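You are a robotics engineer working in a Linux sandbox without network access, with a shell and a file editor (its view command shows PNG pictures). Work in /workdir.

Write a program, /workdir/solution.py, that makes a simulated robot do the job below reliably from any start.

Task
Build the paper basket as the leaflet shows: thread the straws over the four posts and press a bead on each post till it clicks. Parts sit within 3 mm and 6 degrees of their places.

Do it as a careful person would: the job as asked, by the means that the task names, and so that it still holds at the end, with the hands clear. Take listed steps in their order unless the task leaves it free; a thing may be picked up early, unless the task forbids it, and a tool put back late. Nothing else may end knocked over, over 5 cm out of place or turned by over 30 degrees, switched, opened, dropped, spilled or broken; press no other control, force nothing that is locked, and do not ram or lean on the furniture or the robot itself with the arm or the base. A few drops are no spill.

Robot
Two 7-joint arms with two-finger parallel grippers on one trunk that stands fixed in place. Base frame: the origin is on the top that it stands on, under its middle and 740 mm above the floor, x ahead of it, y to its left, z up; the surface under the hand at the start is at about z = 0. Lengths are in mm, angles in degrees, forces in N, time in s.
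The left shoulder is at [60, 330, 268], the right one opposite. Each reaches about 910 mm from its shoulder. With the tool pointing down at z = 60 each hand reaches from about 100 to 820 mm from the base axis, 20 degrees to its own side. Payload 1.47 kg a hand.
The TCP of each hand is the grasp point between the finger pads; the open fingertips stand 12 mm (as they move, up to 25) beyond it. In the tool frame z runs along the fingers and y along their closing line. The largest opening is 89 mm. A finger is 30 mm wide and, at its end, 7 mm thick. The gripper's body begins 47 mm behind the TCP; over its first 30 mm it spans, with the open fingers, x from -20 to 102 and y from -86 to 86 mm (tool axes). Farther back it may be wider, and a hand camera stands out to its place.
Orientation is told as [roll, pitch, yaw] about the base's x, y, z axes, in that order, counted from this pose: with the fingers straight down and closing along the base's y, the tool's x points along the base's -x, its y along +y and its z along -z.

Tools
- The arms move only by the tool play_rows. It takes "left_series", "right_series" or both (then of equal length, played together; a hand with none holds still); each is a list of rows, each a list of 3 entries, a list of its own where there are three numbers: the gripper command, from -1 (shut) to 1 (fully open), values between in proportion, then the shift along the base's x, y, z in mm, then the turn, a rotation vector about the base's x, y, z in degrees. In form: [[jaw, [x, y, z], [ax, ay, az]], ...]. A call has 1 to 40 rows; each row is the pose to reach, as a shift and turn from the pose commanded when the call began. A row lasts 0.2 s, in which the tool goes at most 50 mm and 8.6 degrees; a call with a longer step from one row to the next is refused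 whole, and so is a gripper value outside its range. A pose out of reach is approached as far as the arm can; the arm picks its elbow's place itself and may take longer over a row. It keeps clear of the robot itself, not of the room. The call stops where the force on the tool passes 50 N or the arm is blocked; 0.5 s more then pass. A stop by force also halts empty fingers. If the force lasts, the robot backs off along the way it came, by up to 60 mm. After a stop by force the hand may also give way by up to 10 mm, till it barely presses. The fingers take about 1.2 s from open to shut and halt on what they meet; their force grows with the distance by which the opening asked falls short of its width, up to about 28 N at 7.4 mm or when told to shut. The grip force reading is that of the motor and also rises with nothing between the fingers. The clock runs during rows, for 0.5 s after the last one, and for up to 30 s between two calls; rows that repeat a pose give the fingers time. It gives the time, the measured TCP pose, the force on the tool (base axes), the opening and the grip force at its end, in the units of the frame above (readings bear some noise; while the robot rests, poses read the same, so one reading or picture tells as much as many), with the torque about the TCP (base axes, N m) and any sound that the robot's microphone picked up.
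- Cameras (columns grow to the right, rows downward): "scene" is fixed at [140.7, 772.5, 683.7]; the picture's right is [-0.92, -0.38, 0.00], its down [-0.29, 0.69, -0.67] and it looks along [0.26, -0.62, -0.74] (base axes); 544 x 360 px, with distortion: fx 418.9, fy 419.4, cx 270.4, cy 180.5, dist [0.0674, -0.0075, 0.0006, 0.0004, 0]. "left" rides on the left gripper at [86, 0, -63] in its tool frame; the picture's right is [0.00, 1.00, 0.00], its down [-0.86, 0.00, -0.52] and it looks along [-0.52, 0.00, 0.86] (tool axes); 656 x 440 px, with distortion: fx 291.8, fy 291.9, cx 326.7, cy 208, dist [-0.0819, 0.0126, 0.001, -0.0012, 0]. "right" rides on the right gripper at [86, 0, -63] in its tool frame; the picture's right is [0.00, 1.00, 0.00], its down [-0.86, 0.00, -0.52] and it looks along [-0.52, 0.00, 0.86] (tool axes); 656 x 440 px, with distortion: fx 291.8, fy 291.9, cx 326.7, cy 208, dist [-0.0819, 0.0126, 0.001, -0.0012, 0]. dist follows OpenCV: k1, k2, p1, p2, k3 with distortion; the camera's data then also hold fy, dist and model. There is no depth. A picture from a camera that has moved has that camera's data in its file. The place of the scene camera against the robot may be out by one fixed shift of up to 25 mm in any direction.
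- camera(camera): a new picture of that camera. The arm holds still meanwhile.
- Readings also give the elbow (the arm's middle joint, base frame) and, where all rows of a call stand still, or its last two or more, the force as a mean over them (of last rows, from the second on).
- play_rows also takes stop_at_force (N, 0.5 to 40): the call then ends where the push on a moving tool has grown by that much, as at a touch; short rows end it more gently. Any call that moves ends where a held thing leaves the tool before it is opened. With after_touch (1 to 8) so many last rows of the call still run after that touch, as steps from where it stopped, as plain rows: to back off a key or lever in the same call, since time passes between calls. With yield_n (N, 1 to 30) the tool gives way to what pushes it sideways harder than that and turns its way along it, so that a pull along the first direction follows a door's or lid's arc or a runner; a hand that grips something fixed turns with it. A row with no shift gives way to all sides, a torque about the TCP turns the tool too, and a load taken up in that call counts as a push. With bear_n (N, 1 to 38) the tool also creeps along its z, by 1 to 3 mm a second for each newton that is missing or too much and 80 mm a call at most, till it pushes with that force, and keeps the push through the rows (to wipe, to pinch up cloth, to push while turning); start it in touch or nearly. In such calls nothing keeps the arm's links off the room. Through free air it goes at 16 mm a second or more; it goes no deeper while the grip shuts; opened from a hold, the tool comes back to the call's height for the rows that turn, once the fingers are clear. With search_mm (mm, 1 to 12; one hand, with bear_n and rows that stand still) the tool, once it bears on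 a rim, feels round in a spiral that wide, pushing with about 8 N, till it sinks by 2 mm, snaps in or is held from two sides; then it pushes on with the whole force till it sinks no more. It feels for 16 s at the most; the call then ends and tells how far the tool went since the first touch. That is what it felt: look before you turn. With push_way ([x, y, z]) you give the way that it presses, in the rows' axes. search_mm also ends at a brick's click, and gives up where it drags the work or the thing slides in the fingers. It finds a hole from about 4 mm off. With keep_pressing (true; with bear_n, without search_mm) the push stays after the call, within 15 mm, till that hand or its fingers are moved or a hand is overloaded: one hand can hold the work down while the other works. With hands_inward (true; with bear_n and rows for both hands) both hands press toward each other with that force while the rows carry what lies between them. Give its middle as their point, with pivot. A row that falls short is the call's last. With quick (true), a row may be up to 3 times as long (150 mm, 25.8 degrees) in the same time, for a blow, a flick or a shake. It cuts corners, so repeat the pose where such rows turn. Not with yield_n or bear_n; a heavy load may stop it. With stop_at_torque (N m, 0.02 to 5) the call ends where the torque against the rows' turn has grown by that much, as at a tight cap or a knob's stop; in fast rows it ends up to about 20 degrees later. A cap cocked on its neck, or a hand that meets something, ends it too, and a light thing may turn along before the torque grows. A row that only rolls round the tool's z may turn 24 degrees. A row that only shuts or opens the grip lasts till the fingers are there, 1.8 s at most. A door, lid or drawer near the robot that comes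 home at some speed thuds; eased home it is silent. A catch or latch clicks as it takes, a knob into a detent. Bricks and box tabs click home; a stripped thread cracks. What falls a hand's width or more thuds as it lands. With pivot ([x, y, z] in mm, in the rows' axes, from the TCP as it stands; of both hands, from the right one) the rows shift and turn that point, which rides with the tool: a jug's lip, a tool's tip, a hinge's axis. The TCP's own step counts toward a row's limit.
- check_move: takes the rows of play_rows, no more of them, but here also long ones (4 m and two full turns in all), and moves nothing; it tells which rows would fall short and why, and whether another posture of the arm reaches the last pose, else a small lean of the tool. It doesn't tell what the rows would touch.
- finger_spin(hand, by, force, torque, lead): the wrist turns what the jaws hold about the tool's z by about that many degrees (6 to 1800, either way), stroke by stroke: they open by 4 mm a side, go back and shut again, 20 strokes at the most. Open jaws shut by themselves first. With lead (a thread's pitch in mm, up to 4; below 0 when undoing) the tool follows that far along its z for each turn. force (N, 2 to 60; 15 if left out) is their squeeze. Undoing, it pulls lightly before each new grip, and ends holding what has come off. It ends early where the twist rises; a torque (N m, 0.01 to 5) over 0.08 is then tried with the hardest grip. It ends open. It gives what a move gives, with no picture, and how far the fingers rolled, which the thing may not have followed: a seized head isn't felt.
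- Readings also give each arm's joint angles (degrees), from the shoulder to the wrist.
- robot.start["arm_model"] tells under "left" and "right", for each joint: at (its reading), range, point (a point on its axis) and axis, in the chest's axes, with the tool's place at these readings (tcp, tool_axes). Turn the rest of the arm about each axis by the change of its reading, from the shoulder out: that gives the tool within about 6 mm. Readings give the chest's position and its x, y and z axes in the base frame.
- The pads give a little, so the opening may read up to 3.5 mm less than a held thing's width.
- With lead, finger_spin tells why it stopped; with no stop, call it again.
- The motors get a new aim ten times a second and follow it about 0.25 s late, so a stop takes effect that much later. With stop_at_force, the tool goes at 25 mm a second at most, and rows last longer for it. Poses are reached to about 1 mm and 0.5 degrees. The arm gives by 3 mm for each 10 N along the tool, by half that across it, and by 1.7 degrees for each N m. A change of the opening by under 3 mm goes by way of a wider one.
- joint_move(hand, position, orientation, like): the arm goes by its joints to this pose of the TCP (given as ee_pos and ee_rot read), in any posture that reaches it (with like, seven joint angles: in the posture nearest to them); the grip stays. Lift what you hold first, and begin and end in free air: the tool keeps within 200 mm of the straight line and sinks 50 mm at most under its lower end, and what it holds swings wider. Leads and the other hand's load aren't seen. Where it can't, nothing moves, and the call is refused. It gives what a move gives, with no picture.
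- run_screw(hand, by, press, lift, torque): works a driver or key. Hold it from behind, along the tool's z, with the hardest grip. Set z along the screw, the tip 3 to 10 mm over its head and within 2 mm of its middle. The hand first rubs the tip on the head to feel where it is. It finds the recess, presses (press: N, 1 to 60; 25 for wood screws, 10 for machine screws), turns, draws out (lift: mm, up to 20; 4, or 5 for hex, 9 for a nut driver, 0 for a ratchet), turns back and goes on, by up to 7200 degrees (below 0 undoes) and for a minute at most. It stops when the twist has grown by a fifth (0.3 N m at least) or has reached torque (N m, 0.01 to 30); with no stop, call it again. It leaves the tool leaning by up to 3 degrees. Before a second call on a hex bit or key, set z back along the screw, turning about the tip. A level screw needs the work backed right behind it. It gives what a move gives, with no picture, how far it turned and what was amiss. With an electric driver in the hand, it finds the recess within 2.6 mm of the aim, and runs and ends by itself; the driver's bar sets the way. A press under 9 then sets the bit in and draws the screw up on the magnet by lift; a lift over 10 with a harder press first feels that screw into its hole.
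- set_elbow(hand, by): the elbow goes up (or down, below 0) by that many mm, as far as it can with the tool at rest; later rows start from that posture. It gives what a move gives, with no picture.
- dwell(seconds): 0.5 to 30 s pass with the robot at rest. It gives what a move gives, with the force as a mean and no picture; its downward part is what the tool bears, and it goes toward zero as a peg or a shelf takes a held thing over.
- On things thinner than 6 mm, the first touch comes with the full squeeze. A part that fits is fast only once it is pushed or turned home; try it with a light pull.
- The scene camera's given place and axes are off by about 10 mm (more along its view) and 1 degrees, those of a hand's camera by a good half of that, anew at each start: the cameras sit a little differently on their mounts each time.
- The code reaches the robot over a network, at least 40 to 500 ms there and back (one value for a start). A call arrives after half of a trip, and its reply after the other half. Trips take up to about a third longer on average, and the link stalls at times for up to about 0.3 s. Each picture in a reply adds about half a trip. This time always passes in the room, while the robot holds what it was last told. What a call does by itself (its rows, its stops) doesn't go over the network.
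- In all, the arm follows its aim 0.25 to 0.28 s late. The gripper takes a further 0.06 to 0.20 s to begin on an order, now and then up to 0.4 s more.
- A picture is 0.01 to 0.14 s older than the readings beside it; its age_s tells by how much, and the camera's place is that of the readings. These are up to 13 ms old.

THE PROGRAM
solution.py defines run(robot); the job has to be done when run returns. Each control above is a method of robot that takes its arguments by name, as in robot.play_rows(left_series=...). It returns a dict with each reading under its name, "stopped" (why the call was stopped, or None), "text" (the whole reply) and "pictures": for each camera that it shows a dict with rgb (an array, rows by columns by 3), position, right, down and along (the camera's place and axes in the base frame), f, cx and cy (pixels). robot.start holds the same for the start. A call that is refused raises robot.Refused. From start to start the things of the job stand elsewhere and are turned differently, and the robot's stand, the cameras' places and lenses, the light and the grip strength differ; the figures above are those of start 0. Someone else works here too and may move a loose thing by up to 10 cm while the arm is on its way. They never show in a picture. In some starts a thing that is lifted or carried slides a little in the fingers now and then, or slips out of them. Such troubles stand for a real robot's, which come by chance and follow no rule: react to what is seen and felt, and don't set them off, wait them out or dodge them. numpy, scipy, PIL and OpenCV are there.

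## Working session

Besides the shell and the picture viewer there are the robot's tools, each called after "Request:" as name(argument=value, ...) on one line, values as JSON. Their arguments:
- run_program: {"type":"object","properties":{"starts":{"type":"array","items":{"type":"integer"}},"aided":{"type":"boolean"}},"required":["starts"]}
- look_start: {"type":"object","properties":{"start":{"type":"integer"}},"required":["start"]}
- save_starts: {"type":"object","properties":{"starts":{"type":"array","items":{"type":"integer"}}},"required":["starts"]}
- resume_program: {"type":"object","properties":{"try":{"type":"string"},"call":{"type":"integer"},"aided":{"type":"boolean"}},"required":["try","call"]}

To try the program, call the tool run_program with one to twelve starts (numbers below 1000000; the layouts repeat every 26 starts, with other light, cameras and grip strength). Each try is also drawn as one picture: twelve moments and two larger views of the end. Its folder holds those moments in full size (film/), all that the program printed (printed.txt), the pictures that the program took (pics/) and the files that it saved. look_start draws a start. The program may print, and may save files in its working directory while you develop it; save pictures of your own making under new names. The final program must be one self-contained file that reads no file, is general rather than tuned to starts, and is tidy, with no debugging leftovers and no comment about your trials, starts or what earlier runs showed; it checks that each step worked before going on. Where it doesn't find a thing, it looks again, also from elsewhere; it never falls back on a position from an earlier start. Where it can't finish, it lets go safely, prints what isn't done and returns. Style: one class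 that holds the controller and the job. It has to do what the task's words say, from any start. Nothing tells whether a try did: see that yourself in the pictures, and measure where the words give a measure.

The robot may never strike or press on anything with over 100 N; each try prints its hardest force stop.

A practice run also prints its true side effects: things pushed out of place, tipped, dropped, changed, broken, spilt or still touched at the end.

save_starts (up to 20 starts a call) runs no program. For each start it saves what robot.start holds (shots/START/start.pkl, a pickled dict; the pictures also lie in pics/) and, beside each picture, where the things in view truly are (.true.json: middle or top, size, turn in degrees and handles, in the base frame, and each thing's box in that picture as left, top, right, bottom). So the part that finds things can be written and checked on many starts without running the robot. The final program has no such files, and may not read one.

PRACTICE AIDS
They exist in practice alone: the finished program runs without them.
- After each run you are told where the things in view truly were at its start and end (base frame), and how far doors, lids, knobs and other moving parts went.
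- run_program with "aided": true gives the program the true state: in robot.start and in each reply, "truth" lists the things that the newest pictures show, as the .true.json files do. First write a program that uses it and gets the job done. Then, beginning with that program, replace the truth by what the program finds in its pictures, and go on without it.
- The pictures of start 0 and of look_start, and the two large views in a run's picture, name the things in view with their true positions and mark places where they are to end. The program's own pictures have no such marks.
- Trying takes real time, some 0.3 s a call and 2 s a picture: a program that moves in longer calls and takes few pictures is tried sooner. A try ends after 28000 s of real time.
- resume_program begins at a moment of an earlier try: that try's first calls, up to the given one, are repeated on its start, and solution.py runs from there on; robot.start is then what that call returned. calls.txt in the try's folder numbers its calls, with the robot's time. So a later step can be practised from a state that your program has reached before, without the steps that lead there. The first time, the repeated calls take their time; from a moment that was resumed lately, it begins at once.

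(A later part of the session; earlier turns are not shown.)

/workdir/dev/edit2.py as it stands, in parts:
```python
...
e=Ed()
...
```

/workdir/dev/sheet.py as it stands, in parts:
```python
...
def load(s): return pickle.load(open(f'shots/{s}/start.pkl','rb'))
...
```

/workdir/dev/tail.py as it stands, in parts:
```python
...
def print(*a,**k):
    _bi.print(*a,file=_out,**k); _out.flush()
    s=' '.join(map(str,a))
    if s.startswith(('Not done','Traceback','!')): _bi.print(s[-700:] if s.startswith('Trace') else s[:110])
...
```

```bash
cd /workdir && sed -n 420,820p main.py
```

```text
    def look(self):
        picture = self.robot.camera(camera="left")["pictures"]["left"]
        pose = self.measured()
        view = SimpleNamespace(lens=picture, pose=pose, axes=tool_axes(pose), labels=picture["rgb"][..., 0],
                               hand=hand_boxes(pose, self.reading["left_opening"])[2:])
        if self.held:
            view.hand.append(self.held_box(pose, 1.0))
        floor = np.dstack([self.cells[160:480:5, 120:680:5], np.zeros((64, 112))]).reshape(-1, 3)
        pixels = self.project(view, floor)
        pixels = pixels[self.in_picture(view, pixels) & ~hidden(floor, self.camera_pose(view)[0], view.hand)]
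        colours = picture["rgb"][tuple(pixels.astype(int).T[::-1])] if len(pixels) > 200 else picture["rgb"][::4, ::4]
        colours = colours.reshape(-1, 3).astype(np.float32)
        grey = colours[(np.ptp(colours, axis=1) < 0.25 * colours.max(axis=1)) & (colours.min(axis=1) > 45)]
        grey = grey[grey.sum(axis=1) >= np.percentile(grey.sum(axis=1), 30)] if len(grey) else colours
        view.image = picture["rgb"].astype(np.float32) / np.median(grey, axis=0)
        view.labels = colour_labels(view.image)
        return view

    def from_above(self, view, z, boxes=(), step=1):
        """The view's labels on the cells of the map, lifted to a height."""
        eye = self.camera_pose(view)[0]
        cells = self.cells[::step, ::step]
        points = np.dstack([cells, np.full(cells.shape[:2], z)])
        pixels = self.project(view, points)
        coarse = points[::2, ::2]
        covered = hidden(coarse.reshape(-1, 3), eye, view.hand + list(boxes), 2.5).reshape(coarse.shape[:2])
        good = self.in_picture(view, pixels) & ~np.kron(covered, np.ones((2, 2), bool))
        good &= np.linalg.norm(cells - eye[:2], axis=-1) < 1.45 * eye[2]
        return np.where(good, sample(view.labels, pixels, cv2.INTER_NEAREST), UNKNOWN).astype(np.uint8)

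    def chart(self, view):
        """Enter what the view shows of the table in the map."""
        seen = self.from_above(view, MAP_Z, self.placed_boxes() + self.post_boxes())
        self.map = np.where(seen == UNKNOWN, self.map, seen)
        return seen

    def loose_parts(self, kind, labels=None):
        """The boxes of the parts of one kind that lie on the table."""
        mask = (self.map if labels is None else labels) == LABEL[kind]
        cells = np.column_stack([self.cells[mask], np.full(mask.sum(), PLATE_TOP / 2)])
        mask[mask] = box_distance(cells, self.plate_box()) > 2
        mask = cv2.morphologyEx(mask.astype(np.uint8), cv2.MORPH_OPEN, np.ones((3, 3), np.uint8))
        count, groups, stats, _ = cv2.connectedComponentsWithStats(
            cv2.morphologyEx(mask, cv2.MORPH_CLOSE, np.ones((7, 7), np.uint8)))
        found = []
        for group in range(1, count):
            area = stats[group, cv2.CC_STAT_AREA]
            if area < 150:
                continue
            cells = self.cells[groups == group]
            x, y = cells.mean(axis=0)
            if kind != "bead":
                found += straws_in(cells)
            elif 190 < area < 520 and stats[group, 2:4].max() < 31 and x < LEAFLET_X + 70 and y > OTHER_KIT_Y:
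                found.append(((x, y), 0.0))
        return [part_box(kind, middle, yaw) for middle, yaw in found]

    def find_edges(self, view, edge, window):
        """For each point of an outline: whether an edge is near, its pixel and the outline's normal."""
        points, tangents, normals, steps = edge.transpose(1, 0, 2)[:4]
        pixels = self.project(view, points)
        along = self.project(view, points + 0.1 * tangents) - pixels
        along /= np.linalg.norm(along, axis=1, keepdims=True) + 1e-12
        out = along[:, ::-1] * [-1, 1]
        out *= np.sign(np.sum((self.project(view, points + 0.1 * normals) - pixels) * out, axis=1))[:, None]
        offsets = np.arange(-window - 1, window + 1.01, 0.5)
        line = pixels[:, None] + offsets[:, None] * out[:, None]
        profile = sum(sample(view.image, line + d * along[:, None]) for d in (-0.7, 0, 0.7)) / 3
        drop = profile[:, :-2] - profile[:, 2:]
        strength = np.where(steps.any(axis=1)[:, None], np.einsum("nsc,nc->ns", drop, steps), np.linalg.norm(drop, axis=2))
        strength = cv2.GaussianBlur(strength.astype(np.float32), (5, 1), 1.0)
        peak = strength[:, 1:-1].argmax(axis=1) + 1
        before, top, after = (strength[np.arange(len(peak)), peak + d] for d in (-1, 0, 1))
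        offset = offsets[peak + 1] + 0.25 * (before - after) / np.minimum(before - 2 * top + after, -1e-6)
        good = (top > 0.02) & (top >= before) & (top >= after) & self.in_picture(view, pixels)
        return good, pixels + offset[:, None] * out, out

    def fit(self, views, guess, outline_of, place, windows, prior, mount=False):
        """Fit the numbers that place an outline in the views.

        outline_of(view, numbers) gives the visible outline in the thing's own axes, place(view, numbers)
        these axes and their origin, and prior(numbers) further residuals.  With mount, the last six
        numbers are the camera mount's error.  Gives the numbers and how many points fit, of how many.
        """
        numbers, kept = np.array(guess, float), self.mount_error
        for window in windows:
            matches, total = [], 0
            if mount:
                self.mount_error = numbers[-6:]
            for view in views:
                own = outline_of(view, numbers)
                origin, axes = place(view, numbers)
                total += len(own)
                if len(own):
                    edge = np.hstack([own[:, :3] @ axes.T, own[:, 3:]])
                    edge[:, 0] += origin
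                    good, pixels, out = self.find_edges(view, edge, window)
                    matches.append((view, own[good, 0], pixels[good], out[good] / np.minimum(own[good, 4, :1], max(1, 8 / window))))
            self.mount_error = kept
            if sum(len(match[1]) for match in matches) < 8:
                return numbers, 0, max(total, 1)

            def misses(n):
                parts = []
                for view, points, pixels, out in matches:
                    origin, axes = place(view, n)
                    shown = self.project(view, origin + points @ axes.T, n[-6:] if mount else None)
                    parts.append(np.sum((shown - pixels) * out, axis=1))
                return np.concatenate(parts)

            scale = max(0.35, window / 8)
            numbers = least_squares(lambda n: np.concatenate([np.arcsinh(misses(n) / scale), prior(n)]), numbers,
                                    x_scale="jac", max_nfev=12, xtol=1e-5, ftol=1e-4).x
        return numbers, int(np.sum(np.abs(misses(numbers)) < 0.8)), total

    # ------------------------------------------------------------------ the basket

    def on_base(self, point, base=None):
        x, y, yaw = self.base if base is None else base[:3]
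        return np.array([x, y, 0]) + turn(yaw) @ point

    def plate_box(self):
        return self.on_base(UP * PLATE_TOP / 2), turn(self.base[2]), np.array([PLATE_HALF, PLATE_HALF, PLATE_TOP / 2])

    def post_boxes(self):
        half = np.array([POST_RADIUS, POST_RADIUS, POST_TOP / 2])
        return [(self.on_base(post + UP * half[2]), np.eye(3), half) for post in POSTS]

    def placed_boxes(self, base=None, steps=None):
        base = self.base if base is None else base
        return [(self.on_base(step.middle, base), turn(base[2] + step.yaw), step.half)
                for step in (self.placed if steps is None else steps)]

    def held_box(self, pose, margin=0.0):
        origin, axes = self.place_in_hand(SimpleNamespace(pose=pose, axes=tool_axes(pose)), self.held.place)
        return origin, axes, self.held.half + margin

    def shown(self, view, points, base, steps=None):
        """Which of the points, given in the base's axes, the view shows."""
        points = self.on_base(np.zeros(3), base) + points @ turn(base[2]).T
        boxes = view.hand + self.placed_boxes(base, steps)
        return self.in_picture(view, self.project(view, points)) & ~hidden(points, self.camera_pose(view)[0], boxes)

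    def base_outline(self, view, base):
        """What the view shows of the posts, the plate's edges and, with more slack, the uppermost parts."""
        eye = (self.camera_pose(view)[0] - self.on_base(np.zeros(3), base)) @ turn(base[2])
        heights = np.concatenate([np.arange(12, 52, 4), np.arange(52, 74.1)])[:, None]
        radii = np.interp(heights, [POST_TOP - 5.5, POST_TOP], [POST_RADIUS, 0.6])
        edges = []
        for i, post in enumerate(POSTS):
            out, along = heading(90 * i), heading(90 * i + 90)
            rim = out * (PLATE_HALF - 0.2) + np.linspace(-62, 62, 32)[:, None] * along
            face = view.lens["f"] * PLATE_TOP * ((eye - rim) @ out) / np.sum((eye - rim) ** 2, axis=1)
            blurred = (face > 0.8) & (face < 4)
            side = np.cross(UP, post - eye) / np.linalg.norm((post - eye)[:2])
            edges += [outline((rim[~blurred] + UP * (PLATE_TOP - 0.6), along, out, (-1, 0, 1))),
                      outline((rim[blurred] + UP * PLATE_TOP * 0.45, along, out, (-1, 0, 1)), slack=2),
                      outline(*[(post + heights * UP + s * radii * side, UP, s * side, (1, 0, -1)) for s in (-1, 1)])]
        edges = [edge[self.shown(view, edge[:, 0], base)] for edge in [np.concatenate(edges)]]
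        for step in self.placed[min(len(self.placed), 2 * len(LAYERS)) - 4:] if len(self.placed) > 4 else []:
            pieces = [bead_edge(step.middle, eye, (0.5, 0.5, -1))] if step.kind == "bead" else straw_edges(step.middle, step.yaw, eye)
            edge = outline(*pieces, slack=2.5)
            higher = [other for other in self.placed if other.middle[2] > step.middle[2]]
            edges.append(edge[self.shown(view, edge[:, 0], base, higher)])
        return np.concatenate(edges)

    def place_base(self, view, base):
        return self.on_base(np.zeros(3), base), turn(base[2])

    def spot_base(self, view):
        """The base's rough pose, from the colours of the plate and of the uppermost straws."""
        patches = [(PLATE, 1, UP * PLATE_TOP, 0.0, (PLATE_HALF, PLATE_HALF))]
        patches += [(LABEL[step.kind], 3, step.middle, step.yaw, step.half[:2])
                    for step in self.placed if step.kind != "bead"][-4:]
        scores = []
        for label, weight, middle, _, _ in patches:
            seen = self.from_above(view, middle[2], step=2)
            scores.append(weight * ((seen == label) - 1.5 * (seen == TABLE)).astype(np.float32))
        offsets = (np.stack(np.indices((101, 101)), axis=-1) - 50) * 2.0
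        best = (500, None)
        for yaw in np.arange(-45, 45, 3) + (-90.0 if self.base is None else self.base[2]):
            match = 0
            for score, (_, _, middle, own_yaw, half) in zip(scores, patches):
                inside = np.abs((offsets @ turn(yaw)[:2, :2] - middle[:2]) @ turn(own_yaw)[:2, :2]) < half
                match += cv2.filter2D(score, -1, inside.all(axis=-1).astype(np.float32), borderType=cv2.BORDER_CONSTANT)
            if match.max() > best[0]:
                i, j = np.unravel_index(match.argmax(), match.shape)
                best = (match.max(), np.array([*self.cells[2 * i, 2 * j], yaw]))
        return best[1]

    def locate_base(self, view, guess):
        """Measure the base in the view; tells whether it is within a few mm of the guess."""
        best = (0.7, None)
        for windows in ((4, 2.5), (12, 6, 3, 2.5)):
            base, good, total = self.fit([view], guess, self.base_outline, self.place_base, windows, lambda b: (b - guess) / 5)
            if good > 25 and good / total > best[0]:
                best = (good / total, base)
            if best[0] > 0.85:
                break
        if best[1] is not None:
            self.base = best[1]
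        return best[1] is not None

    def find_base(self):
        """Look for the base anew, from above and from several sides."""
        for yaw in (-90, -270, -180):
            radius, bearing = polar(self.base)
            self.travel(hand_pose((*(COLUMN + max(radius, 240) * heading(bearing)[:2]), 190), bearing + yaw, 15))
            view = self.look()
            guess = self.spot_base(view)
            if guess is not None and self.locate_base(view, guess):
                self.chart(view)
                return
        raise Trouble("the base was lost from sight")

    def calibrate(self):
        """Find the base and, from views all round it, the error of the camera's mount."""
        self.base = None
        for point in ((340, 260), (300, 420), (300, 100)):
            self.travel(hand_pose((*point, 230), -90))
            views = [self.look()]
            self.base = self.spot_base(views[0])
            if self.base is not None:
                break
        else:
            return False
        radius, bearing = polar(self.base)
        middle = COLUMN + max(radius, 240) * heading(bearing)[:2]
        poses = [hand_pose((*middle, z), bearing + yaw, lean) for z, yaw, lean in ((125, -280, 0), (190, -180, 15), (125, -80, 0))]
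        for pose in poses + [hand_pose(point, -90) for point in SURVEY]:
            self.travel(pose)
            views.append(self.look())
        numbers = guess = np.concatenate([self.base, np.zeros(6)])
        for some, windows in ((views[:4], (26, 16, 8, 4)), (views, (8, 4, 2.5))):
            numbers, good, total = self.fit(some, numbers, self.base_outline, self.place_base, windows,
                                            lambda n: (n - guess) / [50, 50, 50, 8, 8, 8, 1, 1, 1], mount=True)
        if good < 0.75 * total:
            return False
        self.base, self.mount_error = numbers[:3], numbers[3:]
        for view in views:
            self.chart(view)
        return True

    def survey(self, yaw):
        for point in SURVEY:
            self.travel(hand_pose(point, yaw))
            self.chart(self.look())

    # ------------------------------------------------------------------ picking up and laying down

    def obstacles(self, own):
        """Points on everything round a box that is to be gripped; foreign things count as tall."""
        near = np.linalg.norm(self.cells - own[0][:2], axis=-1) < 190
        points = []
        for mask, size, height in ((self.map > TABLE, 3, 11.0), (self.map == OTHER, 9, 45.0)):
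            mask = cv2.morphologyEx((mask & near).astype(np.uint8), cv2.MORPH_OPEN, np.ones((size, size), np.uint8)) > 0
            mask[::2] = mask[:, ::2] = False
            low = np.column_stack([self.cells[mask], np.full(mask.sum(), 11.0)])
            points.append(low[(box_distance(low, own) > 4) & (box_distance(low, self.plate_box()) > 4)] + UP * (height - 11))
        for middle, axes, half in [self.plate_box()] + self.post_boxes() + self.placed_boxes():
            grid = np.meshgrid(*[np.linspace(-h, h, int(h / 3) + 2) for h in half])
            points.append(middle + np.stack(grid, axis=-1).reshape(-1, 3) @ axes.T)
        return np.concatenate(points)

    @staticmethod
    def room_for(way, part, obstacles):
        """How near the hand comes to the obstacles, and a part that is lifted along a slant."""
        room = min(box_distance(obstacles, box).min() for box in hand_boxes(way.pose, way.opening))
        tall = obstacles[obstacles[:, 2] > 15]
        for pose in np.linspace(*way_out(way.pose, way.slant), 5):
            carried = [(part[0] + (pose - way.pose)[:3], *part[1:])] * way.slant
            room = min(room, *[box_distance(tall, box).min() for box in hand_boxes(pose, way.opening) + carried])
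        return room

    @staticmethod
    def grip_pose(part, yaw, lean, shift):
        """The hand's pose for a grip this far from a part's middle, toward where the hand leans."""
        middle, axes, half = part
        tip = middle + shift * np.cross(heading(yaw + 90), axes[:, 2])
        tip[2] = max(tip[2] - half[2], 0) + TIP_GAP
        if lean:
            tip -= FINGER_HALF_WIDTH * turn(yaw, lean)[:, 0]
        return hand_pose(tip + turn(yaw, lean) @ UP * FINGER_REACH, yaw, lean)

    def grip_yaws(self, kind, part):
        if kind != "bead":
            return box_yaw(part) + np.array([0, 180])
        if self.bead_axis is not None:
            return self.bead_axis + np.array([0, 15, -15, 180, 165, 195])
        return self.base[2] + np.arange(0, 360, 15)

    def grips(self, kind, part):
        """Ways to grip a part, the best first; the upright ones at its middle serve for mounting it."""
        obstacles = self.obstacles(part)
        shifts = (0, 9, -9) if kind == "bead" else (0, 25, -25, 50, -50)
        ways = []
        for (lean, slant), shift in product(((0, 0), (20, 0), (35, 1), (35, 0), (50, 1), (50, 0)), shifts):
            if ways and min(way.cost for way in ways) < 20:
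                break
            if lean and shift and kind == "bead":
                continue
            for pose in filter(suits_arm, (self.grip_pose(part, yaw, lean, shift) for yaw in self.grip_yaws(kind, part))):
                cost = (40 * (lean != 0 or shift != 0) + lean / 5 + abs(shift) / 20 - 3 * slant
                        + max(0, 235 - polar(wrist(pose))[0]) / 3 * (lean != 0)
                        + max(0, abs(twist(pose)) - 125) / 3 + abs(pose[3] - self.aim[3]) / 90
                        + 25 * sum(np.abs(pose - other).max() < 7 for other in self.missed))
                for play in (13, 8):
                    way = SimpleNamespace(pose=pose, opening=2 * part[2][1] + play, shift=shift, slant=slant)
                    room = self.room_for(way, part, obstacles)
                    way.cost = cost + 8 * max(0, 3 - room) + 13 - play
                    ways.append(way)
                    if room > 3:
                        break
        return sorted(ways, key=lambda way: way.cost)

    def choose_grip(self, kind, part):
        joints = self.reading["left_joint angles"]
        if abs(joints[2]) > 65 or joints[5] < 0:
            self.reset_posture()
        way = next(filter(self.in_reach, self.grips(kind, part)[:40]), None)
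        if way is None:
            raise Trouble(f"a {kind} part lies out of reach")
        return way

    def find(self, kind, goal):
        """The box of the part that was let go last, else of the handiest; the table is searched if the map has none."""
        def handiness(part):
            if self.left_at is not None:
                return -np.linalg.norm(part[0][:2] - self.left_at)
            return min(polar(part[0])[0], 260) - np.linalg.norm(part[0][:2] - goal[:2]) / 5

        for yaw in (None, -90, -270, -180):
            if yaw is not None:
                self.survey(yaw)
            parts = self.loose_parts(kind)
            if parts:
                return max(parts, key=handiness)
        raise Trouble(f"no {kind} part is to be seen")

    def approach(self, kind, part):
        """Come above a loose part and look at it from there; gives its box and the way to grip it."""
        for _ in range(3):
            way = self.choose_grip(kind, part)
            self.opening = way.opening
            self.travel(way_out(way.pose, way.slant)[1])
            view = self.look()
            if len(self.base_outline(view, self.base)) > 90 and not self.locate_base(view, self.base):
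                raise Trouble("the base is not where it was")
            expected = part[0]
            part = min(self.loose_parts(kind, self.chart(view)), key=lambda seen: np.linalg.norm(seen[0] - expected), default=None)
            if part is None:
                self.missed.append(way.pose)
                break
            swing = 0 if kind == "bead" else wrap(box_yaw(part) - way.pose[3], 180)
            if np.linalg.norm(part[0] - expected) < 8 and abs(swing) < 8:
                way.pose = self.grip_pose(part, way.pose[3] + swing, way.pose[4], way.shift)
                return part, way
        raise Trouble(f"a {kind} part is not where it was")

    def take(self, kind, part, way):
        """Go down on a part, grip it and lift it."""
        middle, axes, half = part
        self.way = way
        near = way_out(way.pose, way.slant)[0]
        self.play(self.path(self.aim, near, 15.0) + self.path(near, way.pose, 5.0), stop_at_force=4)
        width = self.grip(0.0) if np.linalg.norm((self.measured() - way.pose)[:3]) < 4 else 0.0
        if not -4.5 < width - 2 * half[1] < 3.5:
            self.missed.append(way.pose)
            self.let_go()
            raise Trouble(f"the fingers missed a {kind} part")
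        pose = self.measured()
        x, _, z = (middle - pose[:3]) @ tool_axes(pose)
        down = -axes[:, 2] @ tool_axes(way.pose)
        place = np.array([x, 0, z, np.degrees(np.arctan2(down[0], down[2])), 0])
        self.held = SimpleNamespace(kind=kind, place=place, half=half, width=width, felt=False)
        self.bead_axis = None
        self.map[box_distance(np.dstack([self.cells, np.full(MAP_SIZE, MAP_Z)]), part) < 5] = TABLE
        self.withdraw(way.slant)

    def fetch(self, kind, goal):
        """Come to hold a part of a kind upright at its middle."""
        for _ in range(4):
            self.take(kind, *self.approach(kind, self.find(kind, goal)))
            if self.way.pose[4] == 0 and self.way.shift == 0:
                return
            self.lay_down()
        raise Trouble(f"no {kind} part could be gripped upright")

    def gripped_sideways(self):
        """Whether the fingers close along the held part's holes, as its width tells."""
        return self.held.width < self.held.half[1] + self.held.half[2] - 0.3

    def resting_pose(self, point, yaw, roll):
        """The hand's pose with the held part over a point, as level as can be, and all but on the table."""
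        lean = np.clip(wrap(-self.held.place[3] - 25, 180) + 25, -20, 65)
        pose = hand_pose((*point, 0), yaw, lean, roll)
        part = self.held_box(pose)
        drop = min(lowest(part), *[lowest(box) - 1.5 for box in hand_boxes(pose, self.way.opening)])
        pose[:3] += [*(point - part[0][:2]), -drop]
        return pose
```

```bash
cd /workdir && sed -n 820,1250p main.py
```

```text
        return pose

    def free_spots(self):
        """Ways to lay the held part down so that it can be gripped upright, the nearest first."""
        bead, start = self.held.kind == "bead", self.aim
        room = cv2.distanceTransform((cv2.medianBlur(self.map, 5) == TABLE).astype(np.uint8), cv2.DIST_L2, 3)
        room[(self.cells[..., 0] > LEAFLET_X - 15) | (self.cells[..., 1] < OTHER_KIT_Y + 15)] = 0
        along = np.linspace(-1, 1, 9)[:, None] * (0 if bead else 62)
        rolls = (40, -40) if not bead and self.gripped_sideways() and abs(self.held.place[3]) < 20 else (0,)
        spots = []
        for radius, bearing in product(UPRIGHT_RADIUS + np.arange(25, 140, 15), range(-80, 65, 5)):
            point = COLUMN + radius * heading(bearing)[:2]
            for yaw in start[3] + np.arange(-160, 181, 20):
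                cells = (point + along * heading(yaw)[:2] - MAP_ORIGIN).astype(int)
                gap = room[tuple(cells.T)].min() if (cells < MAP_SIZE).all() else 0
                if gap > 16:
                    cost = np.linalg.norm(point - start[:2]) + abs(wound(yaw, point) - start[3]) + 10 * max(0, 34 - gap)
                    spots.append((cost, point, yaw))
        for (_, point, yaw), roll in product(sorted(spots, key=lambda spot: spot[0])[:1500], rolls):
            way = SimpleNamespace(pose=self.resting_pose(point, yaw, roll), opening=self.way.opening, slant=0)
            if suits_arm(way.pose) and (twist(start) * twist(way.pose) > 0 or start[4] < 16):
                part = self.held_box(way.pose)
                if self.room_for(way, part, self.obstacles(part)) > 5:
                    yield way

    def lay_down(self):
        """Put the held part on a free spot of the table; one that has tipped over is set right on the way."""
        way = next(filter(self.in_reach, islice(self.free_spots(), 40)), None)
        if way is None:
            raise Trouble("there is no free spot on the table")
        level = max(SAFE_Z, self.aim[2], self.aim[2] + POST_TOP + 12 - lowest(self.held_box(self.aim)))
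        if level > self.aim[2] + 5:
            self.move(at_height(self.aim, level))
        self.travel(at_height(way.pose, level))
        self.way, self.left_at = way, self.held_box(way.pose)[0][:2]
        self.feel_down(way.pose[2] - 3, 3, 8.0)
        if self.held.kind == "bead" and self.gripped_sideways():
            self.bead_axis = way.pose[3] + 90
        self.let_go()
        self.chart(self.look())

    # ------------------------------------------------------------------ measuring in the fingers

    @staticmethod
    def place_in_hand(view, numbers):
        """Origin and axes of a part that has this place in the hand."""
        return view.pose[:3] + view.axes @ numbers[:3], view.axes @ turn(numbers[4], numbers[3]) @ TOOL_DOWN

    @staticmethod
    def straw_outline(view, numbers):
        """The rims of the holes (without the arc through which the near one shows the ground), and the sides."""
        top, dark = UP * (STRAW_HALF[2] - 0.1), (-0.8, -0.8, -0.8)
        ahead, aside = heading(0), heading(90)
        pieces = [circle(top + POST_OFFSET * ahead, HOLE_RADIUS, np.arange(0, 360, 20), dark),
                  circle(top - POST_OFFSET * ahead, HOLE_RADIUS, np.arange(-120, 121, 10), dark)]
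        pieces += [(np.linspace(-61, -24, 10)[:, None] * ahead + s * STRAW_HALF[1] * aside + 1.5 * UP, ahead, s * aside, (0, 0, 0))
                   for s in (-1, 1)]
        return outline(*pieces)

    def spot_holes(self, view):
        """Pixels of the held straw's far and near hole: the darkest round spots along its top."""
        along = np.arange(-105.0, 85.0, 0.5)
        line = UP * (self.held.place[2] - STRAW_HALF[2]) + along[:, None] * heading(0)
        spots = np.concatenate([circle(0, radius, np.arange(0, 360, 30))[0] for radius in (1.5, 3.9)])
        pixels = self.project(view, view.pose[:3] + (line[:, None] + spots) @ view.axes.T)
        shade = sample(view.image.sum(axis=2), pixels) + 0.03
        score = np.log(np.percentile(shade[:, 12:], 15, axis=1) / np.percentile(shade[:, :12], 70, axis=1))
        score *= (sample(view.labels, pixels[:, 12:], cv2.INTER_NEAREST) == LABEL[self.held.kind]).mean(axis=1)
        score = np.convolve(score, np.ones(3) / 3, "same")
        return [pixels[np.where(side, score, -9).argmax()].mean(axis=0) for side in (along < -18, along > 18)]

    def measure_straw(self, view):
        """The held straw's place in the hand, or None; its depth is taken as gripped unless it shows to have slid."""
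        guess = self.held.place
        spotted = self.spot_holes(view)
        holes = UP * STRAW_HALF[2] + np.outer([POST_OFFSET, -POST_OFFSET], heading(0))

        def misses(n):
            origin, axes = self.place_in_hand(view, n)
            return [*(self.project(view, origin + holes @ axes.T) - spotted).ravel(), *(n - guess) / [50, 0.2, 0.2, 20, 0.2]]

        numbers = least_squares(misses, guess).x
        for slide in (0.02, 0.5):
            numbers, good, total = self.fit([view], numbers, self.straw_outline, self.place_in_hand, (4, 2.5, 2),
                                            lambda n: (n - guess) / [20, 1, slide, 10, 1])
            if abs(numbers[3]) < 1 or self.held.felt:
                break
        return numbers if good > 0.55 * total else None

    def bead_outline(self, view, numbers):
        """The two arcs of a held bead's silhouette that stand against the table, which is much the bluer."""
        origin, axes = self.place_in_hand(view, numbers)
        edge = outline(bead_edge(np.zeros(3), (self.camera_pose(view)[0] - origin) @ axes, (0, 0, -1)), slack=2.5)
        return edge[np.abs(edge[:, 0, 1]) < 6]

    def hole_contrast(self, view, numbers):
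        """How much darker than its surround the place of the held bead's upper hole shows."""
        origin, axes = self.place_in_hand(view, numbers)
        spots = np.array([circle(UP * z, radius, np.arange(0, 360, 20))[0] for radius, z in ((1.0, 6.6), (5.3, BEAD_HALF[2]))])
        hole, ring = sample(view.image.sum(axis=2), self.project(view, origin + spots @ axes.T)) + 0.03
        return np.log(np.percentile(ring, 20) / np.median(hole))

    def measure_bead(self, view):
        """The held bead's place in the hand, or None; its depth is taken as gripped or felt."""
        guess = self.held.place
        numbers, good, total = self.fit([view], guess, self.bead_outline, self.place_in_hand, (24, 12, 5, 3),
                                        lambda n: (n - guess) / [20, 2, 0.01, 0.01, 0.01])
        tilted = [numbers + [0, 0, 0, pitch, 0] for pitch in (0, -45, -90)]
        contrasts = [self.hole_contrast(view, place) for place in tilted]
        return tilted[np.argmax(contrasts)] if good > 0.6 * total and max(contrasts) > 0.2 else None

    # ------------------------------------------------------------------ mounting

    @staticmethod
    def hand_for(place, yaw, numbers):
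        """The hand's pose that brings the held part, level, to a place."""
        pose = hand_pose(place, yaw + numbers[4], -numbers[3])
        pose[:3] -= tool_axes(pose) @ numbers[:3]
        return pose

    def hover(self, step):
        """The hand's pose for measuring a part together with its posts, and its yaw against the base.

        A bead is held just outside the basket, where the camera sees it against the bare table.
        """
        if step.kind == "bead":
            own_yaw = 180.0 * (step.middle[0] < 0)
            point = self.on_base(step.middle * [1.6, 0.4, 0])
        else:
            point = self.on_base(step.middle * 0.74)
            own_yaw = min(step.yaw, step.yaw + 180, key=lambda own: self.strain(point, self.base[2] + own))
        return hand_pose((*point[:2], SAFE_Z), self.base[2] + own_yaw), own_yaw

    def strain(self, point, yaw):
        yaw = wound(yaw, point)
        return max(abs(yaw - polar(point)[1] + 180), 115) + abs(yaw - self.aim[3]) / 20

    def press(self, step, z):
        """Press a part down, a bead ever harder till it clicks; tells whether it is home, as it is at about z."""
        bead = step.kind == "bead"
        for force in (3, 6, 10, 14) if bead else (5,):
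            touched = not self.feel_down(z - 2.5 - 0.3 * force, force, 1.5 if bead else 4.0)
            height = self.measured()[2] - z
            if bead and self.clicked:
                return True
            if not -5 < height < 4:
                break
        return touched and abs(height) < 3.5

    def mount(self, step):
        """Bring the held part down over its posts; tells whether it came to its place."""
        for nudge in (0, 0, 1.3, -1.3):
            pose, own_yaw = self.hover(step)
            self.travel(pose)
            view = self.look()
            if not self.locate_base(view, self.base):
                self.find_base()
                if polar(self.base)[0] < UPRIGHT_RADIUS + POST_OFFSET:
                    raise Trouble("the base stands too near the arm")
                continue
            numbers = self.measure_bead(view) if step.kind == "bead" else self.measure_straw(view)
            if numbers is None:
                break
            if abs(numbers[3]) > 12 or abs(numbers[0]) > 22:
                self.held.place = numbers
                break
            seat = self.hand_for(self.on_base(step.middle), self.base[2] + own_yaw, numbers + [nudge, 0, 0, 0, 0])
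            tips = seat[2] + POST_TOP - step.middle[2] + step.half[2]
            self.move(at_height(seat, max(SAFE_Z, tips + 10)), 20.0)
            if step.kind == "bead":
                if self.press(step, seat[2]) or (self.reading["stopped"] and self.measured()[2] < tips - 9):
                    return True
            elif self.feel_down(tips - 14, 3, 2.0) and self.press(step, seat[2]):
                return True
            lower = self.measured()[2] - tips + 0.5
            if abs(lower) < 9:
                self.held.place[:3] = numbers[:3] + UP * lower * (abs(lower) > 1.2)
                self.held.felt = True
        self.move(at_height(self.aim, HIGH_Z))
        return False

    def colour_share(self, view, step):
        """How much of the top of a part's place shows the part's colour; of a straw, the worse half counts."""
        if step.kind == "bead":
            patches = [circle(0, 5.0, np.arange(0, 360, 20))[0]]
        else:
            patches = [np.array([(end * along, across, 0) for along in range(12, 45, 4) for across in (-2.5, 2.5)]) for end in (-1, 1)]
        shares = []
        for patch in patches:
            points = step.middle + UP * step.half[2] + patch @ turn(step.yaw).T
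            points = points[self.shown(view, points, self.base, [])]
            pixels = self.project(view, self.on_base(np.zeros(3)) + points @ turn(self.base[2]).T)
            if len(points) > 5:
                shares.append(np.mean(sample(view.labels, pixels[None], cv2.INTER_NEAREST) == LABEL[step.kind]))
        return min(shares, default=0.0)

    def confirm(self, step):
        """Whether a part that was just let go shows in its place, and a bead has clicked."""
        view = self.look()
        self.placed.append(step)
        located = self.locate_base(view, self.base)
        self.placed.pop()
        return located and self.colour_share(view, step) > 0.4 and (step.kind != "bead" or self.clicked)

    # ------------------------------------------------------------------ putting things right

    def draw_base_out(self):
        """If the base stands too near the arm's column, draw it outward by its farthest post."""
        radius, bearing = polar(self.base)
        lack = UPRIGHT_RADIUS + POST_OFFSET - radius
        if lack <= 0:
            return
        post = max((self.on_base(post) for post in POSTS), key=lambda place: polar(place)[0])
        self.way = SimpleNamespace(opening=32.0, slant=0)
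        self.opening = self.way.opening
        self.travel(hand_pose((*post[:2], SAFE_Z), bearing - 180))
        if self.feel_down(POST_TOP - 11 + FINGER_REACH, 4):
            self.grip(0.0)
            self.move(self.aim + [*(lack + 15) * heading(bearing), 0, 0, 0], 5.0, stop_at_force=10)
        self.let_go()
        self.find_base()

    def look_round(self):
        radius, bearing = polar(self.base)
        views = []
        for yaw in bearing - np.arange(40, 321, 70):
            self.travel(hand_pose((*(self.base[:2] - 15 * heading(yaw)[:2]), HIGH_Z), yaw))
            views.append(self.look())
            self.chart(views[-1])
        return views

    def spot_stray(self, kind, views):
        """The box of a part that lies on or against the basket, or None: the space that all views show in its colour."""
        grid = np.moveaxis(np.mgrid[-150:151:3, -150:151:3, -15:136:3], 0, -1) + self.on_base(np.zeros(3))
        pixels = [self.project(view, grid.reshape(len(grid), -1, 3)) for view in views]
        inside = [self.in_picture(view, at).reshape(grid.shape[:3]) for view, at in zip(views, pixels)]
        coloured = [(sample(view.labels, at, cv2.INTER_NEAREST) == LABEL[kind]).reshape(grid.shape[:3]) for view, at in zip(views, pixels)]
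        solid = np.sum(coloured, axis=0) >= 2
        points, score = grid[solid], 0
        alike = self.placed_boxes(steps=[step for step in self.placed if step.kind == kind])
        for view, in_view, shows in zip(views, inside, coloured):
            eye = self.camera_pose(view)[0]
            plain = in_view[solid] & ~hidden(points, eye, view.hand + self.placed_boxes() + self.post_boxes())
            telling = ~hidden(2 * points - eye, eye, alike, 2.5)
            score = score + plain * np.where(shows[solid], telling, -2)
        solid[solid] = score >= 2
        groups, count = ndimage.label(ndimage.binary_dilation(solid, iterations=2))
        half = BEAD_HALF if kind == "bead" else STRAW_HALF
        plate = self.plate_box()
        for points in sorted((grid[solid & (groups == group + 1)] for group in range(count)), key=len, reverse=True):
            if 27 * len(points) < 2 * half.prod() or box_distance(points * [1, 1, 0], plate).min() > 3:
                continue
            middle = points.mean(axis=0)
            if kind == "bead":
                return middle, np.eye(3), half
            axis = np.linalg.eigh(np.cov(points.T))[1][:, 2]
            middle += axis * np.mean(np.percentile((points - middle) @ axis, [1, 99]))
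            return middle, turn(np.degrees(np.arctan2(axis[1], axis[0])), -np.degrees(np.arcsin(axis[2]))), half
        return None

    def on_posts(self, part, step):
        """Whether a part hangs on the posts of a step."""
        middle, axes, half = self.placed_boxes(steps=[step])[0]
        offset = np.abs((part[0] - middle) @ axes)
        if step.kind == "bead":
            return np.hypot(*offset[:2]) < 7 and offset[2] < 20
        return offset[0] < 12 and offset[1] + POST_OFFSET * abs(part[1][:, 0] @ axes[:, 1]) < 5 and abs(part[1][2, 0]) < 0.2

    def tamp(self, step):
        """Press a part that hangs on its posts home with the shut fingers; tells whether it is home."""
        top = self.on_base(step.middle + UP * (step.half[2] + FINGER_REACH))
        self.opening = 0.0
        self.travel(hand_pose((*top[:2], HIGH_Z), self.hover(step)[0][3]))
        self.move(at_height(self.aim, SAFE_Z))
        home = self.press(step, top[2])
        self.withdraw()
        self.opening = self.way.opening
        return home

    def put_right(self, step):
        """Look the basket and the table over and clear a stray part away; tells whether the step's part is in its place."""
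        self.move(at_height(self.aim, max(self.aim[2], HIGH_Z)))
        self.find_base()
        self.draw_base_out()
        part = self.spot_stray(step.kind, self.look_round())
        if part is not None and self.on_posts(part, step):
            if self.tamp(step):
                return True
            if step.kind == "bead":
                raise Trouble("a bead sticks on its post")
        if part is not None:
            way = self.choose_grip(step.kind, part)
            self.opening = way.opening
            self.travel(at_height(way_out(way.pose, way.slant)[1], HIGH_Z))
            self.take(step.kind, part, way)
            self.lay_down()
        self.survey(-90)
        return False

    # ------------------------------------------------------------------ the job

    def add(self, step):
        """Put one part in its place, trying anew after every mishap."""
        self.clicked, self.left_at, self.missed = False, None, []
        mishap = None
        for _ in range(14):
            try:
                if self.held:
                    self.lay_down()
                if mishap and self.put_right(step):
                    return
                mishap = None
                self.fetch(step.kind, self.hover(step)[0])
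                if self.mount(step):
                    self.let_go()
                    if self.confirm(step):
                        return
                    raise Trouble(f"a {step.kind} part does not show in its place")
            except (Trouble, self.robot.Refused) as trouble:
                mishap = trouble
        raise Trouble(mishap or f"a {step.kind} part does not go over its posts")

    def clear_away(self):
        """End with the hand empty and away from the basket."""
        for _ in range(2):
            try:
                if self.held:
                    self.lay_down()
                self.travel(hand_pose(HOME, -90))
                return
            except (Trouble, self.robot.Refused):
                if self.held:
                    self.held = None
                    self.feel_down(FINGER_REACH + TIP_GAP, 3)
                    self.let_go()

    def build(self):
        steps = leaflet_steps()
        try:
            self.park_right_arm()
            self.opening = self.way.opening
            if not any(self.calibrate() for _ in range(3)):
                raise Trouble("the base was not found")
            self.draw_base_out()
            for step in steps:
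                self.add(step)
                self.placed.append(step)
        except (Trouble, self.robot.Refused) as trouble:
            print(f"Not done: {trouble}. Still to be mounted: {', '.join(step.kind for step in steps[len(self.placed):])}.")
        self.clear_away()


def run(robot):
    BasketBuilder(robot).build()
```

```bash
cd /workdir && cat dev/mk.sh dev/tail.py dev/x2.py dev/ed.py; ls dev runs
```

```text
cat /workdir/main.py /workdir/dev/tail.py $@ > /workdir/solution.py


# ---- development only
import pickle as _pk, traceback as _tb, builtins as _bi
np.set_printoptions(suppress=True,linewidth=200)
_out=open('log.txt','w')
def print(*a,**k):
    _bi.print(*a,file=_out,**k); _out.flush()
    s=' '.join(map(str,a))
    if s.startswith(('Not done','Traceback','!')): _bi.print(s[-700:] if s.startswith('Trace') else s[:110])
class _Rec:
    def __init__(s,r): s.r=r; s.seen=[]; s.start=r.start; s.Refused=r.Refused; s.log=[('start',{},s.strip(r.start))]; s.hook=None
    @staticmethod
    def strip(rep):
        rep=dict(rep); rep['pictures']={c:{k:v for k,v in p.items() if k!='rgb'} for c,p in rep.get('pictures',{}).items()}; return rep
    def news(s,rep):
        out=[]; rd=[e[2] for e in s.log if 'left_ee_pos' in e[2]][-1]
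        r,l,y=rd['left_ee_rot']; ax=turn(y,l,r)@TOOL_DOWN
        first=not s.seen
        for t in list(s.start.get('truth',[]) if first else [])+list(rep.get('truth',[])):
            c=np.array(t.get('centre',[0,0,0]),float); h=(c-rd['left_ee_pos'])@ax
            if np.linalg.norm(h-[0,0,20])<30 and rd['left_opening']<20: out.append('HELD %s tilt %s'%(h.round(1),t.get('tilt'))); continue
            if not any(n==t['name'] and np.linalg.norm(c-p)<2.5 for n,p in s.seen):
                s.seen.append((t['name'],c))
                if not first and c[1]>-30: out.append('%s %s y%s t%s'%(t['name'],c,t.get('yaw'),t.get('tilt')))
        return out or ''
    def __getattr__(s,n):
        def f(**kw):
            rep=(s.hook(n,kw) if s.hook else None) or getattr(s.r,n)(**kw); s.log.append((n,kw,s.strip(rep))); 
            if n=='play_rows' and 'left_series' in kw or n not in('play_rows','camera','check_move'):
                extra=[l.replace('the force on the tool changed by as much as was asked; the commanded pose now lies on the row\'s line, as far along as the tool got','touch').replace('; the commanded pose is now the measured one','')[:160] for l in rep['text'].split('\n') if not l.startswith(('left_','right_','chest','clock','left joints','right joints'))]
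                print('      .%d t%.0f'%(len(s.log)-1,rep['clock']),rep['left_ee_pos'],rep['left_ee_rot'],'Fz',rep['left_wrist_force'][2],'op',rep['left_opening'],*['%s=%s'%(k[-5:],v) for k,v in kw.items() if 'series' not in k and k!='like'],extra or '')
            elif n=='camera': print('      .%d pic %d'%(len(s.log)-1,sum(e[0]=='camera' for e in s.log)),s.news(rep))
            elif n=='check_move' and 'short' in rep['text']: print('      .%d'%(len(s.log)-1),rep['text'][:100])
            return rep
        return f
def _wrap(name,before=None,after=None):
    f=getattr(BasketBuilder,name)
    def g(self,*a,**k):
        if before: before(self,*a)
        r=f(self,*a,**k)
        if after: after(self,r,*a)
        return r
    setattr(BasketBuilder,name,g)
_R=lambda x,n=1: None if x is None else np.round(x,n)
_now=[0]
def _tinit(s,*a): Exception.__init__(s,*a); print('! part %d:'%_now[0],*a)
Trouble.__init__=_tinit
def _part(b,step): _now[0]=len(b.placed); print('part',len(b.placed))
_wrap('add',_part)
_wrap('calibrate',None,lambda b,r: print('calibration',_R(np.r_[b.base if b.base is not None else [0,0,0],b.mount_error],2),r))
def _fit(b,r,views,guess,of,*a): b.shares=getattr(b,'shares',[])+['%d/%d'%r[1:]+('@%.0f'%r[0][3] if len(guess)==5 else '')]
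_wrap('fit',None,_fit)
def _clr(b,*a): b.shares=[]
_wrap('locate_base',_clr,lambda b,r,*a: print('  base',r,_R(b.base),*b.shares))
for _n in ('measure_bead','measure_straw'): _wrap(_n,_clr,lambda b,r,v: print('  in hand',_R(b.held.place),_R(r),*b.shares))
_wrap('take',lambda b,k,p,w: print('  take',k,_R(p[0]),_R(box_yaw(p)),'grip',_R(w.pose),'shift',w.shift,'op',w.opening,'slant',w.slant,'cost',_R(w.cost)))
_PAL=np.array([[0,0,0],[170,170,170],[230,170,90],[90,140,190],[255,0,255],[255,60,0],[50,50,50],[200,60,120],[180,180,0],[0,220,240]],np.uint8)
def _map(b,k,p,w):
    if w.cost>8 and w.pose[4]==0: cv2.imwrite('map_%d.png'%len(b.robot.log),_PAL[b.map][::-1,::-1])
_wrap('take',_map)
_wrap('lay_down',lambda b: print('  LAY DOWN',_R(b.held.place),b.held.width))
_wrap('reset_posture',lambda b: print('  posture',b.reading['left_joint angles']),lambda b,r: print('  posture now',b.reading['left_joint angles']))
_wrap('press',None,lambda b,r,s,z: print('  pressed',r,_R(b.measured()[2]-z)))
_wrap('mount',None,lambda b,r,s: r or print('! part %d: not mounted'%_now[0]))
_wrap('colour_share',None,lambda b,r,*a: print('  share',_R(r,2)))
_wrap('spot_stray',None,lambda b,r,*a: print('  stray',r and (_R(r[0]),_R(box_yaw(r)),_R(np.degrees(np.arcsin(r[1][2,0]))))))
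_run=run
def _main(rec): _run(rec)
def run(robot):
    rec=_Rec(robot)
    try: _main(rec)
    except Exception: print(_tb.format_exc())
    finally: _pk.dump(rec.log,open('log.pkl','wb'))
import re as _re
def resumed(rec,run,n,survey=True):
    log=_pk.load(open('/workdir/runs/%s/log.pkl'%run,'rb')); now=rec.start
    rec.start=log[0][2]; b=BasketBuilder(rec); rec.start=now
    L=[l for l in open('/workdir/runs/%s/log.txt'%run) if l.startswith('calibration')][-1]
    cal=np.array([float(x) for x in _re.findall(r'-?\d+\.?\d*',L)])
    b.base,b.mount_error=cal[:3],cal[3:]; b.reading=now; b.opening=26.0; b.resume_from_here(); b.placed=leaflet_steps()[:n]
    b.find_base()
    if survey: b.survey(-90)
    return b
def truth(b,name):
    rep=b.robot.camera(camera='left')
    return [(t['centre'],t['yaw'],t.get('tilt')) for t in rep['truth'] if name in t['name']]
def straws(rec,n=10):
    b=BasketBuilder(rec); b.park_right_arm(); b.opening=26.0; b.calibrate(); steps=leaflet_steps()
    for step in steps[:n]: b.add(step); b.placed.append(step)
    return b,steps
def tilts(b): return [(c,t) for c,y,t in truth(b,'bead') if t>20]
def _main(rec):
    b,steps=straws(rec)
    for step in steps[10:13]:
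      try:
        b.left_at=None; b.clicked=False
        for k in range(2):
            b.fetch('bead',b.hover(step)[0]); b.held.place[3]=-90; b.lay_down(); print('! flipped',tilts(b)); b.bead_axis=b.aim[3]
            b.grip_yaws=lambda kind,part,y=b.aim[3]: np.array([y]) if k==0 else BasketBuilder.grip_yaws(b,kind,part)
        del b.grip_yaws; b.bead_axis=None
        b.fetch('bead',b.hover(step)[0])
        r=b.mount(step); print('! mount',r,b.clicked)
        if not r: b.lay_down(); continue
        b.let_go(); print('! let go',b.clicked,tilts(b))
        if not b.clicked:
            print('! tamp',b.tamp(step),b.clicked)
        if not b.clicked:
            b.opening=0.0; top=b.on_base(step.middle+UP*32.5); b.travel(hand_pose((*top[:2],SAFE_Z),b.aim[3]))
            b.feel_down(top[2]-12,28,1.5); print('! hard',b.clicked); b.withdraw(); print('! after',b.clicked,tilts(b))
        b.placed.append(step)
      except Trouble: pass
import re
class Ed:
    def __init__(s,f='/workdir/main.py'): s.f=f; s.s=open(f).read()
    def rep(s,a,b,cnt=1):
        assert s.s.count(a)>=1,a
        s.s=s.s.replace(a,b) if cnt==0 else s.s.replace(a,b,cnt)
    def fn(s,name,new,indent='    '):
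        m=re.search(r'(?ms)^(?:%s@staticmethod\n)?%sdef %s\(.*?(?=^\n%s(?:def |@|# --)|^\n\n\S|\Z)'%(indent,indent,name,indent),s.s)
        assert m,name
        s.s=s.s[:m.start()]+(new.strip('\n')+'\n' if new.strip() else '')+s.s[m.end()+(0 if new.strip() else 1):]
    def save(s): open(s.f,'w').write(s.s)
dev:
a.png
b.png
ba0.py
cal_left.npy
cal_right.npy
cases.py
col.py
e.py
ed.py
edit1.py
edit2.py
edit3.py
geo.py
j.py
lib0.py
main_v1.py
main_v2.py
main_v3.py
mk.sh
mont.py
off.py
sheet.py
sheet0.png
sheet1.png
sheet2.png
sum.py
t1.py
t10.py
t11.py
t12.py
t13.py
t14.py
t15.py
t16.py
t17.py
t18.py
t2.py
t3.py
t4.py
t5.py
t6.py
t7.py
t8.py
t9.py
tail.py
x1.py
x2.py

runs:
002_start1
004_start0
005_start0
006_start0
007_start0
008_start0
009_start0
010_start0
011_start11
011_start16
011_start3
011_start5
012_start2
012_start4
012_start6
012_start7
013_start4
014_start10
014_start12
014_start13
014_start14
014_start15
014_start17
014_start18
014_start19
014_start20
014_start21
014_start8
014_start9
015_start12
015_start14
015_start21
015_start8
016_start21
017_start13
017_start14
```

```bash
cd /workdir && cp main.py dev/main_v4.py && grep -rh "heard" runs/01[4-7]*/log.txt | sed 's/.*heard/heard/' | cut -c1-100 | sort | uniq -c | sort -rn | head; python3 - <<'E'
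import pickle,glob
for f in sorted(glob.glob('/workdir/runs/01[4-7]*/log.pkl')):
    L=pickle.load(open(f,'rb'))
    for i,(n,kw,r) in enumerate(L):
        if n not in('play_rows',) and 'heard' in r.get('text',''): print(f,i,n,[l for l in r['text'].split('\n') if 'heard' in l])
L=pickle.load(open('/workdir/runs/017_start13/log.pkl','rb'))
c=[e for e in L if e[0]=='camera'][3]; print({k:(v if k!='truth' else '...') for k,v in c[2].items() if k!='pictures'})
c=[e for e in L if 'heard' in e[2].get('text','')][0]; print(c[2]['text']); print(list(c[2].keys()))
E
```

```text
     26 heard: snap', 'stopped in row 14 (left hand): touch']
     17 heard: snap', 'stopped in row 15 (left hand): touch']
      3 heard: snap']
      2 heard: snap', 'stopped in row 13 (left hand): touch']
      1 heard: thud', 'stopped in row 1 (left hand): the held thing left the tool']
      1 heard: snap', 'stopped in row 20 (left hand): touch']
{'stopped': None, 'text': 'taken', 'taken': '', 'truth': '...'}Traceback (most recent call last):
  File "<stdin>", line 8, in <module>
IndexError: list index out of range
```

```bash
cd /workdir && cat dev/sum.py; grep -n "flipped\|mount\|let go\|tamp\|hard\|after\|LAY\|in hand\|take bead" runs/017_start13/log.txt | tail -60
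```

```text
import sys,glob,re,pickle,numpy as np
sys.path.insert(0,'/workdir')
for run in sorted(sum([glob.glob('/workdir/runs/'+a+'*') for a in sys.argv[1:]],[])):
    L=open(run+'/log.txt').read().split('\n'); part=None; ev=[]
    for i,l in enumerate(L):
        if l.startswith('part '): part=l.split()[1]
        for key in ('out of reach','pressed False','pop','thud','Not done','Traceback','! ','hardest','posture [','base False','LAY DOWN'):
            if key in l: ev.append('%s:%s@%d'%(part,key.strip(),i+1))
    log=pickle.load(open(run+'/log.pkl','rb'))
    J=np.array([r['left_joint angles'] for n,kw,r in log if 'left_joint angles' in r])
    print(run.split('/')[-1],'pics',sum(e[0]=='camera' for e in log),'j1',J[:,0].min(),J[:,0].max(),'j6min',J[:,5].min(),' '.join(ev[:24]))
25:  in hand [-0.4  0.  21.2  0.   0. ] [ 1.4 -0.1 21.2  0.1  0. ] 61/63@0
43:  LAY DOWN [  2.9   0.   42.3 -50.    0. ] 13.3
58:  in hand [-0.   0.  21.8  0.   0. ] [ 1.5 -0.1 21.8  0.4 -0.1] 59/63@0
106:  in hand [-0.2  0.  22.   0.   0. ] [ 1.2 -0.1 22.   0.3 -0. ] 53/63@0
127:  in hand [ 0.   0.  21.7  0.   0. ] [ 1.1 -0.1 23.7 -0.1 -0.1] 40/63@1 56/63@-0
148:  in hand [-0.1  0.  20.8  0.   0. ] [ 1.7 -0.2 20.8  0.  -0. ] 62/63@0
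170:  LAY DOWN [  7.5   0.   36.2 -35.    0. ] 13.3
190:  in hand [-0.1  0.  21.2  0.   0. ] [ 2.1 -0.1 21.2  0.1 -0. ] 61/63@0
210:  in hand [ 0.7  0.  22.   0.   0. ] [ 1.5 -0.1 22.   0.4 -0.2] 46/63@0
231:  in hand [-1.7  0.  20.6  0.   0. ] [ 0.  -0.  20.6  0.2 -0. ] 49/63@0
281:  in hand [ 0.3  0.  21.9  0.   0. ] [ 2.4 -0.2 21.9  0.1  0.1] 60/63@0
302:  in hand [ 0.6  0.  21.9  0.   0. ] [ 2.8 -0.1 21.9  0.  -0.2] 56/63@0
315:  take bead [253.7 152.1   7.5] 0.0 grip [ 253.7  152.1   27.  -279.     0.     0. ] shift 0 op 30.0 slant 0 cost 0.2
319:  LAY DOWN [  0.1   0.   18.6 -90.    0. ] 17.6
327:! flipped [([250.0, 107.0, 8.0], 90)]
330:  take bead [251.7 107.6   7.5] 0.0 grip [ 251.7  107.6   27.  -343.6    0.     0. ] shift 0 op 30.0 slant 0 cost 0.2
334:  LAY DOWN [ -0.9   0.   18.8 -90.    0. ] 16.4
341:! flipped [([267.0, 107.0, 8.0], 90)]
345:  take bead [268.8 107.2   7.5] 0.0 grip [ 268.8  107.2   27.  -338.7    0.     0. ] shift 0 op 30.0 slant 0 cost 0.3
352:  in hand [-0.4  0.  18.7  0.   0. ] None 24/24@-0
354:! part 9: not mounted
355:! mount False False
356:  LAY DOWN [-0.4  0.  18.7  0.   0. ] 18.6
364:  take bead [332.7 130.8   7.5] 0.0 grip [332.7 130.8  27.  -99.    0.    0. ] shift 0 op 30.0 slant 0 cost 0.1
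368:  LAY DOWN [ -0.3   0.   18.6 -90.    0. ] 16.9
375:! flipped []
383:  take bead [335.1 132.6   7.5] 0.0 grip [ 335.1  132.6   27.  -113.9    0.     0. ] shift 0 op 30.0 slant 0 cost 0.7
387:  LAY DOWN [ -0.5   0.   19.9 -90.    0. ] 17.8
394:! flipped [([333.0, 135.0, 8.0], 90)]
397:  take bead [333.  133.4   7.5] 0.0 grip [ 333.   133.4   27.  -114.     0.     0. ] shift 0 op 30.0 slant 0 cost 0.0
404:  in hand [-0.7  0.  19.2  0.   0. ] [ -2.7  -0.1  19.2 -90.    0. ] 24/24@0
406:! part 9: not mounted
407:! mount False False
408:  LAY DOWN [ -2.7  -0.1  19.2 -90.    0. ] 16.8
416:  take bead [362.  362.9   7.5] 0.0 grip [ 362.   362.9   27.  -264.2    0.     0. ] shift 0 op 30.0 slant 0 cost 0.0
420:  LAY DOWN [ -0.    0.   19.8 -90.    0. ] 16.6
427:! flipped [([364.0, 360.0, 8.0], 90)]
430:  take bead [363.7 362.    7.5] 0.0 grip [ 363.7  362.    27.  -264.2    0.     0. ] shift 0 op 30.0 slant 0 cost 0.0
434:  LAY DOWN [ -0.7   0.   18.8 -90.    0. ] 16.7
441:! flipped []
444:  take bead [363.  363.2   7.5] 0.0 grip [ 363.   363.2   27.  -264.2    0.     0. ] shift 0 op 30.0 slant 0 cost 0.0
451:  in hand [-0.7  0.  19.8  0.   0. ] None 24/24@-0
453:! part 9: not mounted
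454:! mount False False
455:  LAY DOWN [-0.7  0.  19.8  0.   0. ] 16.8
```

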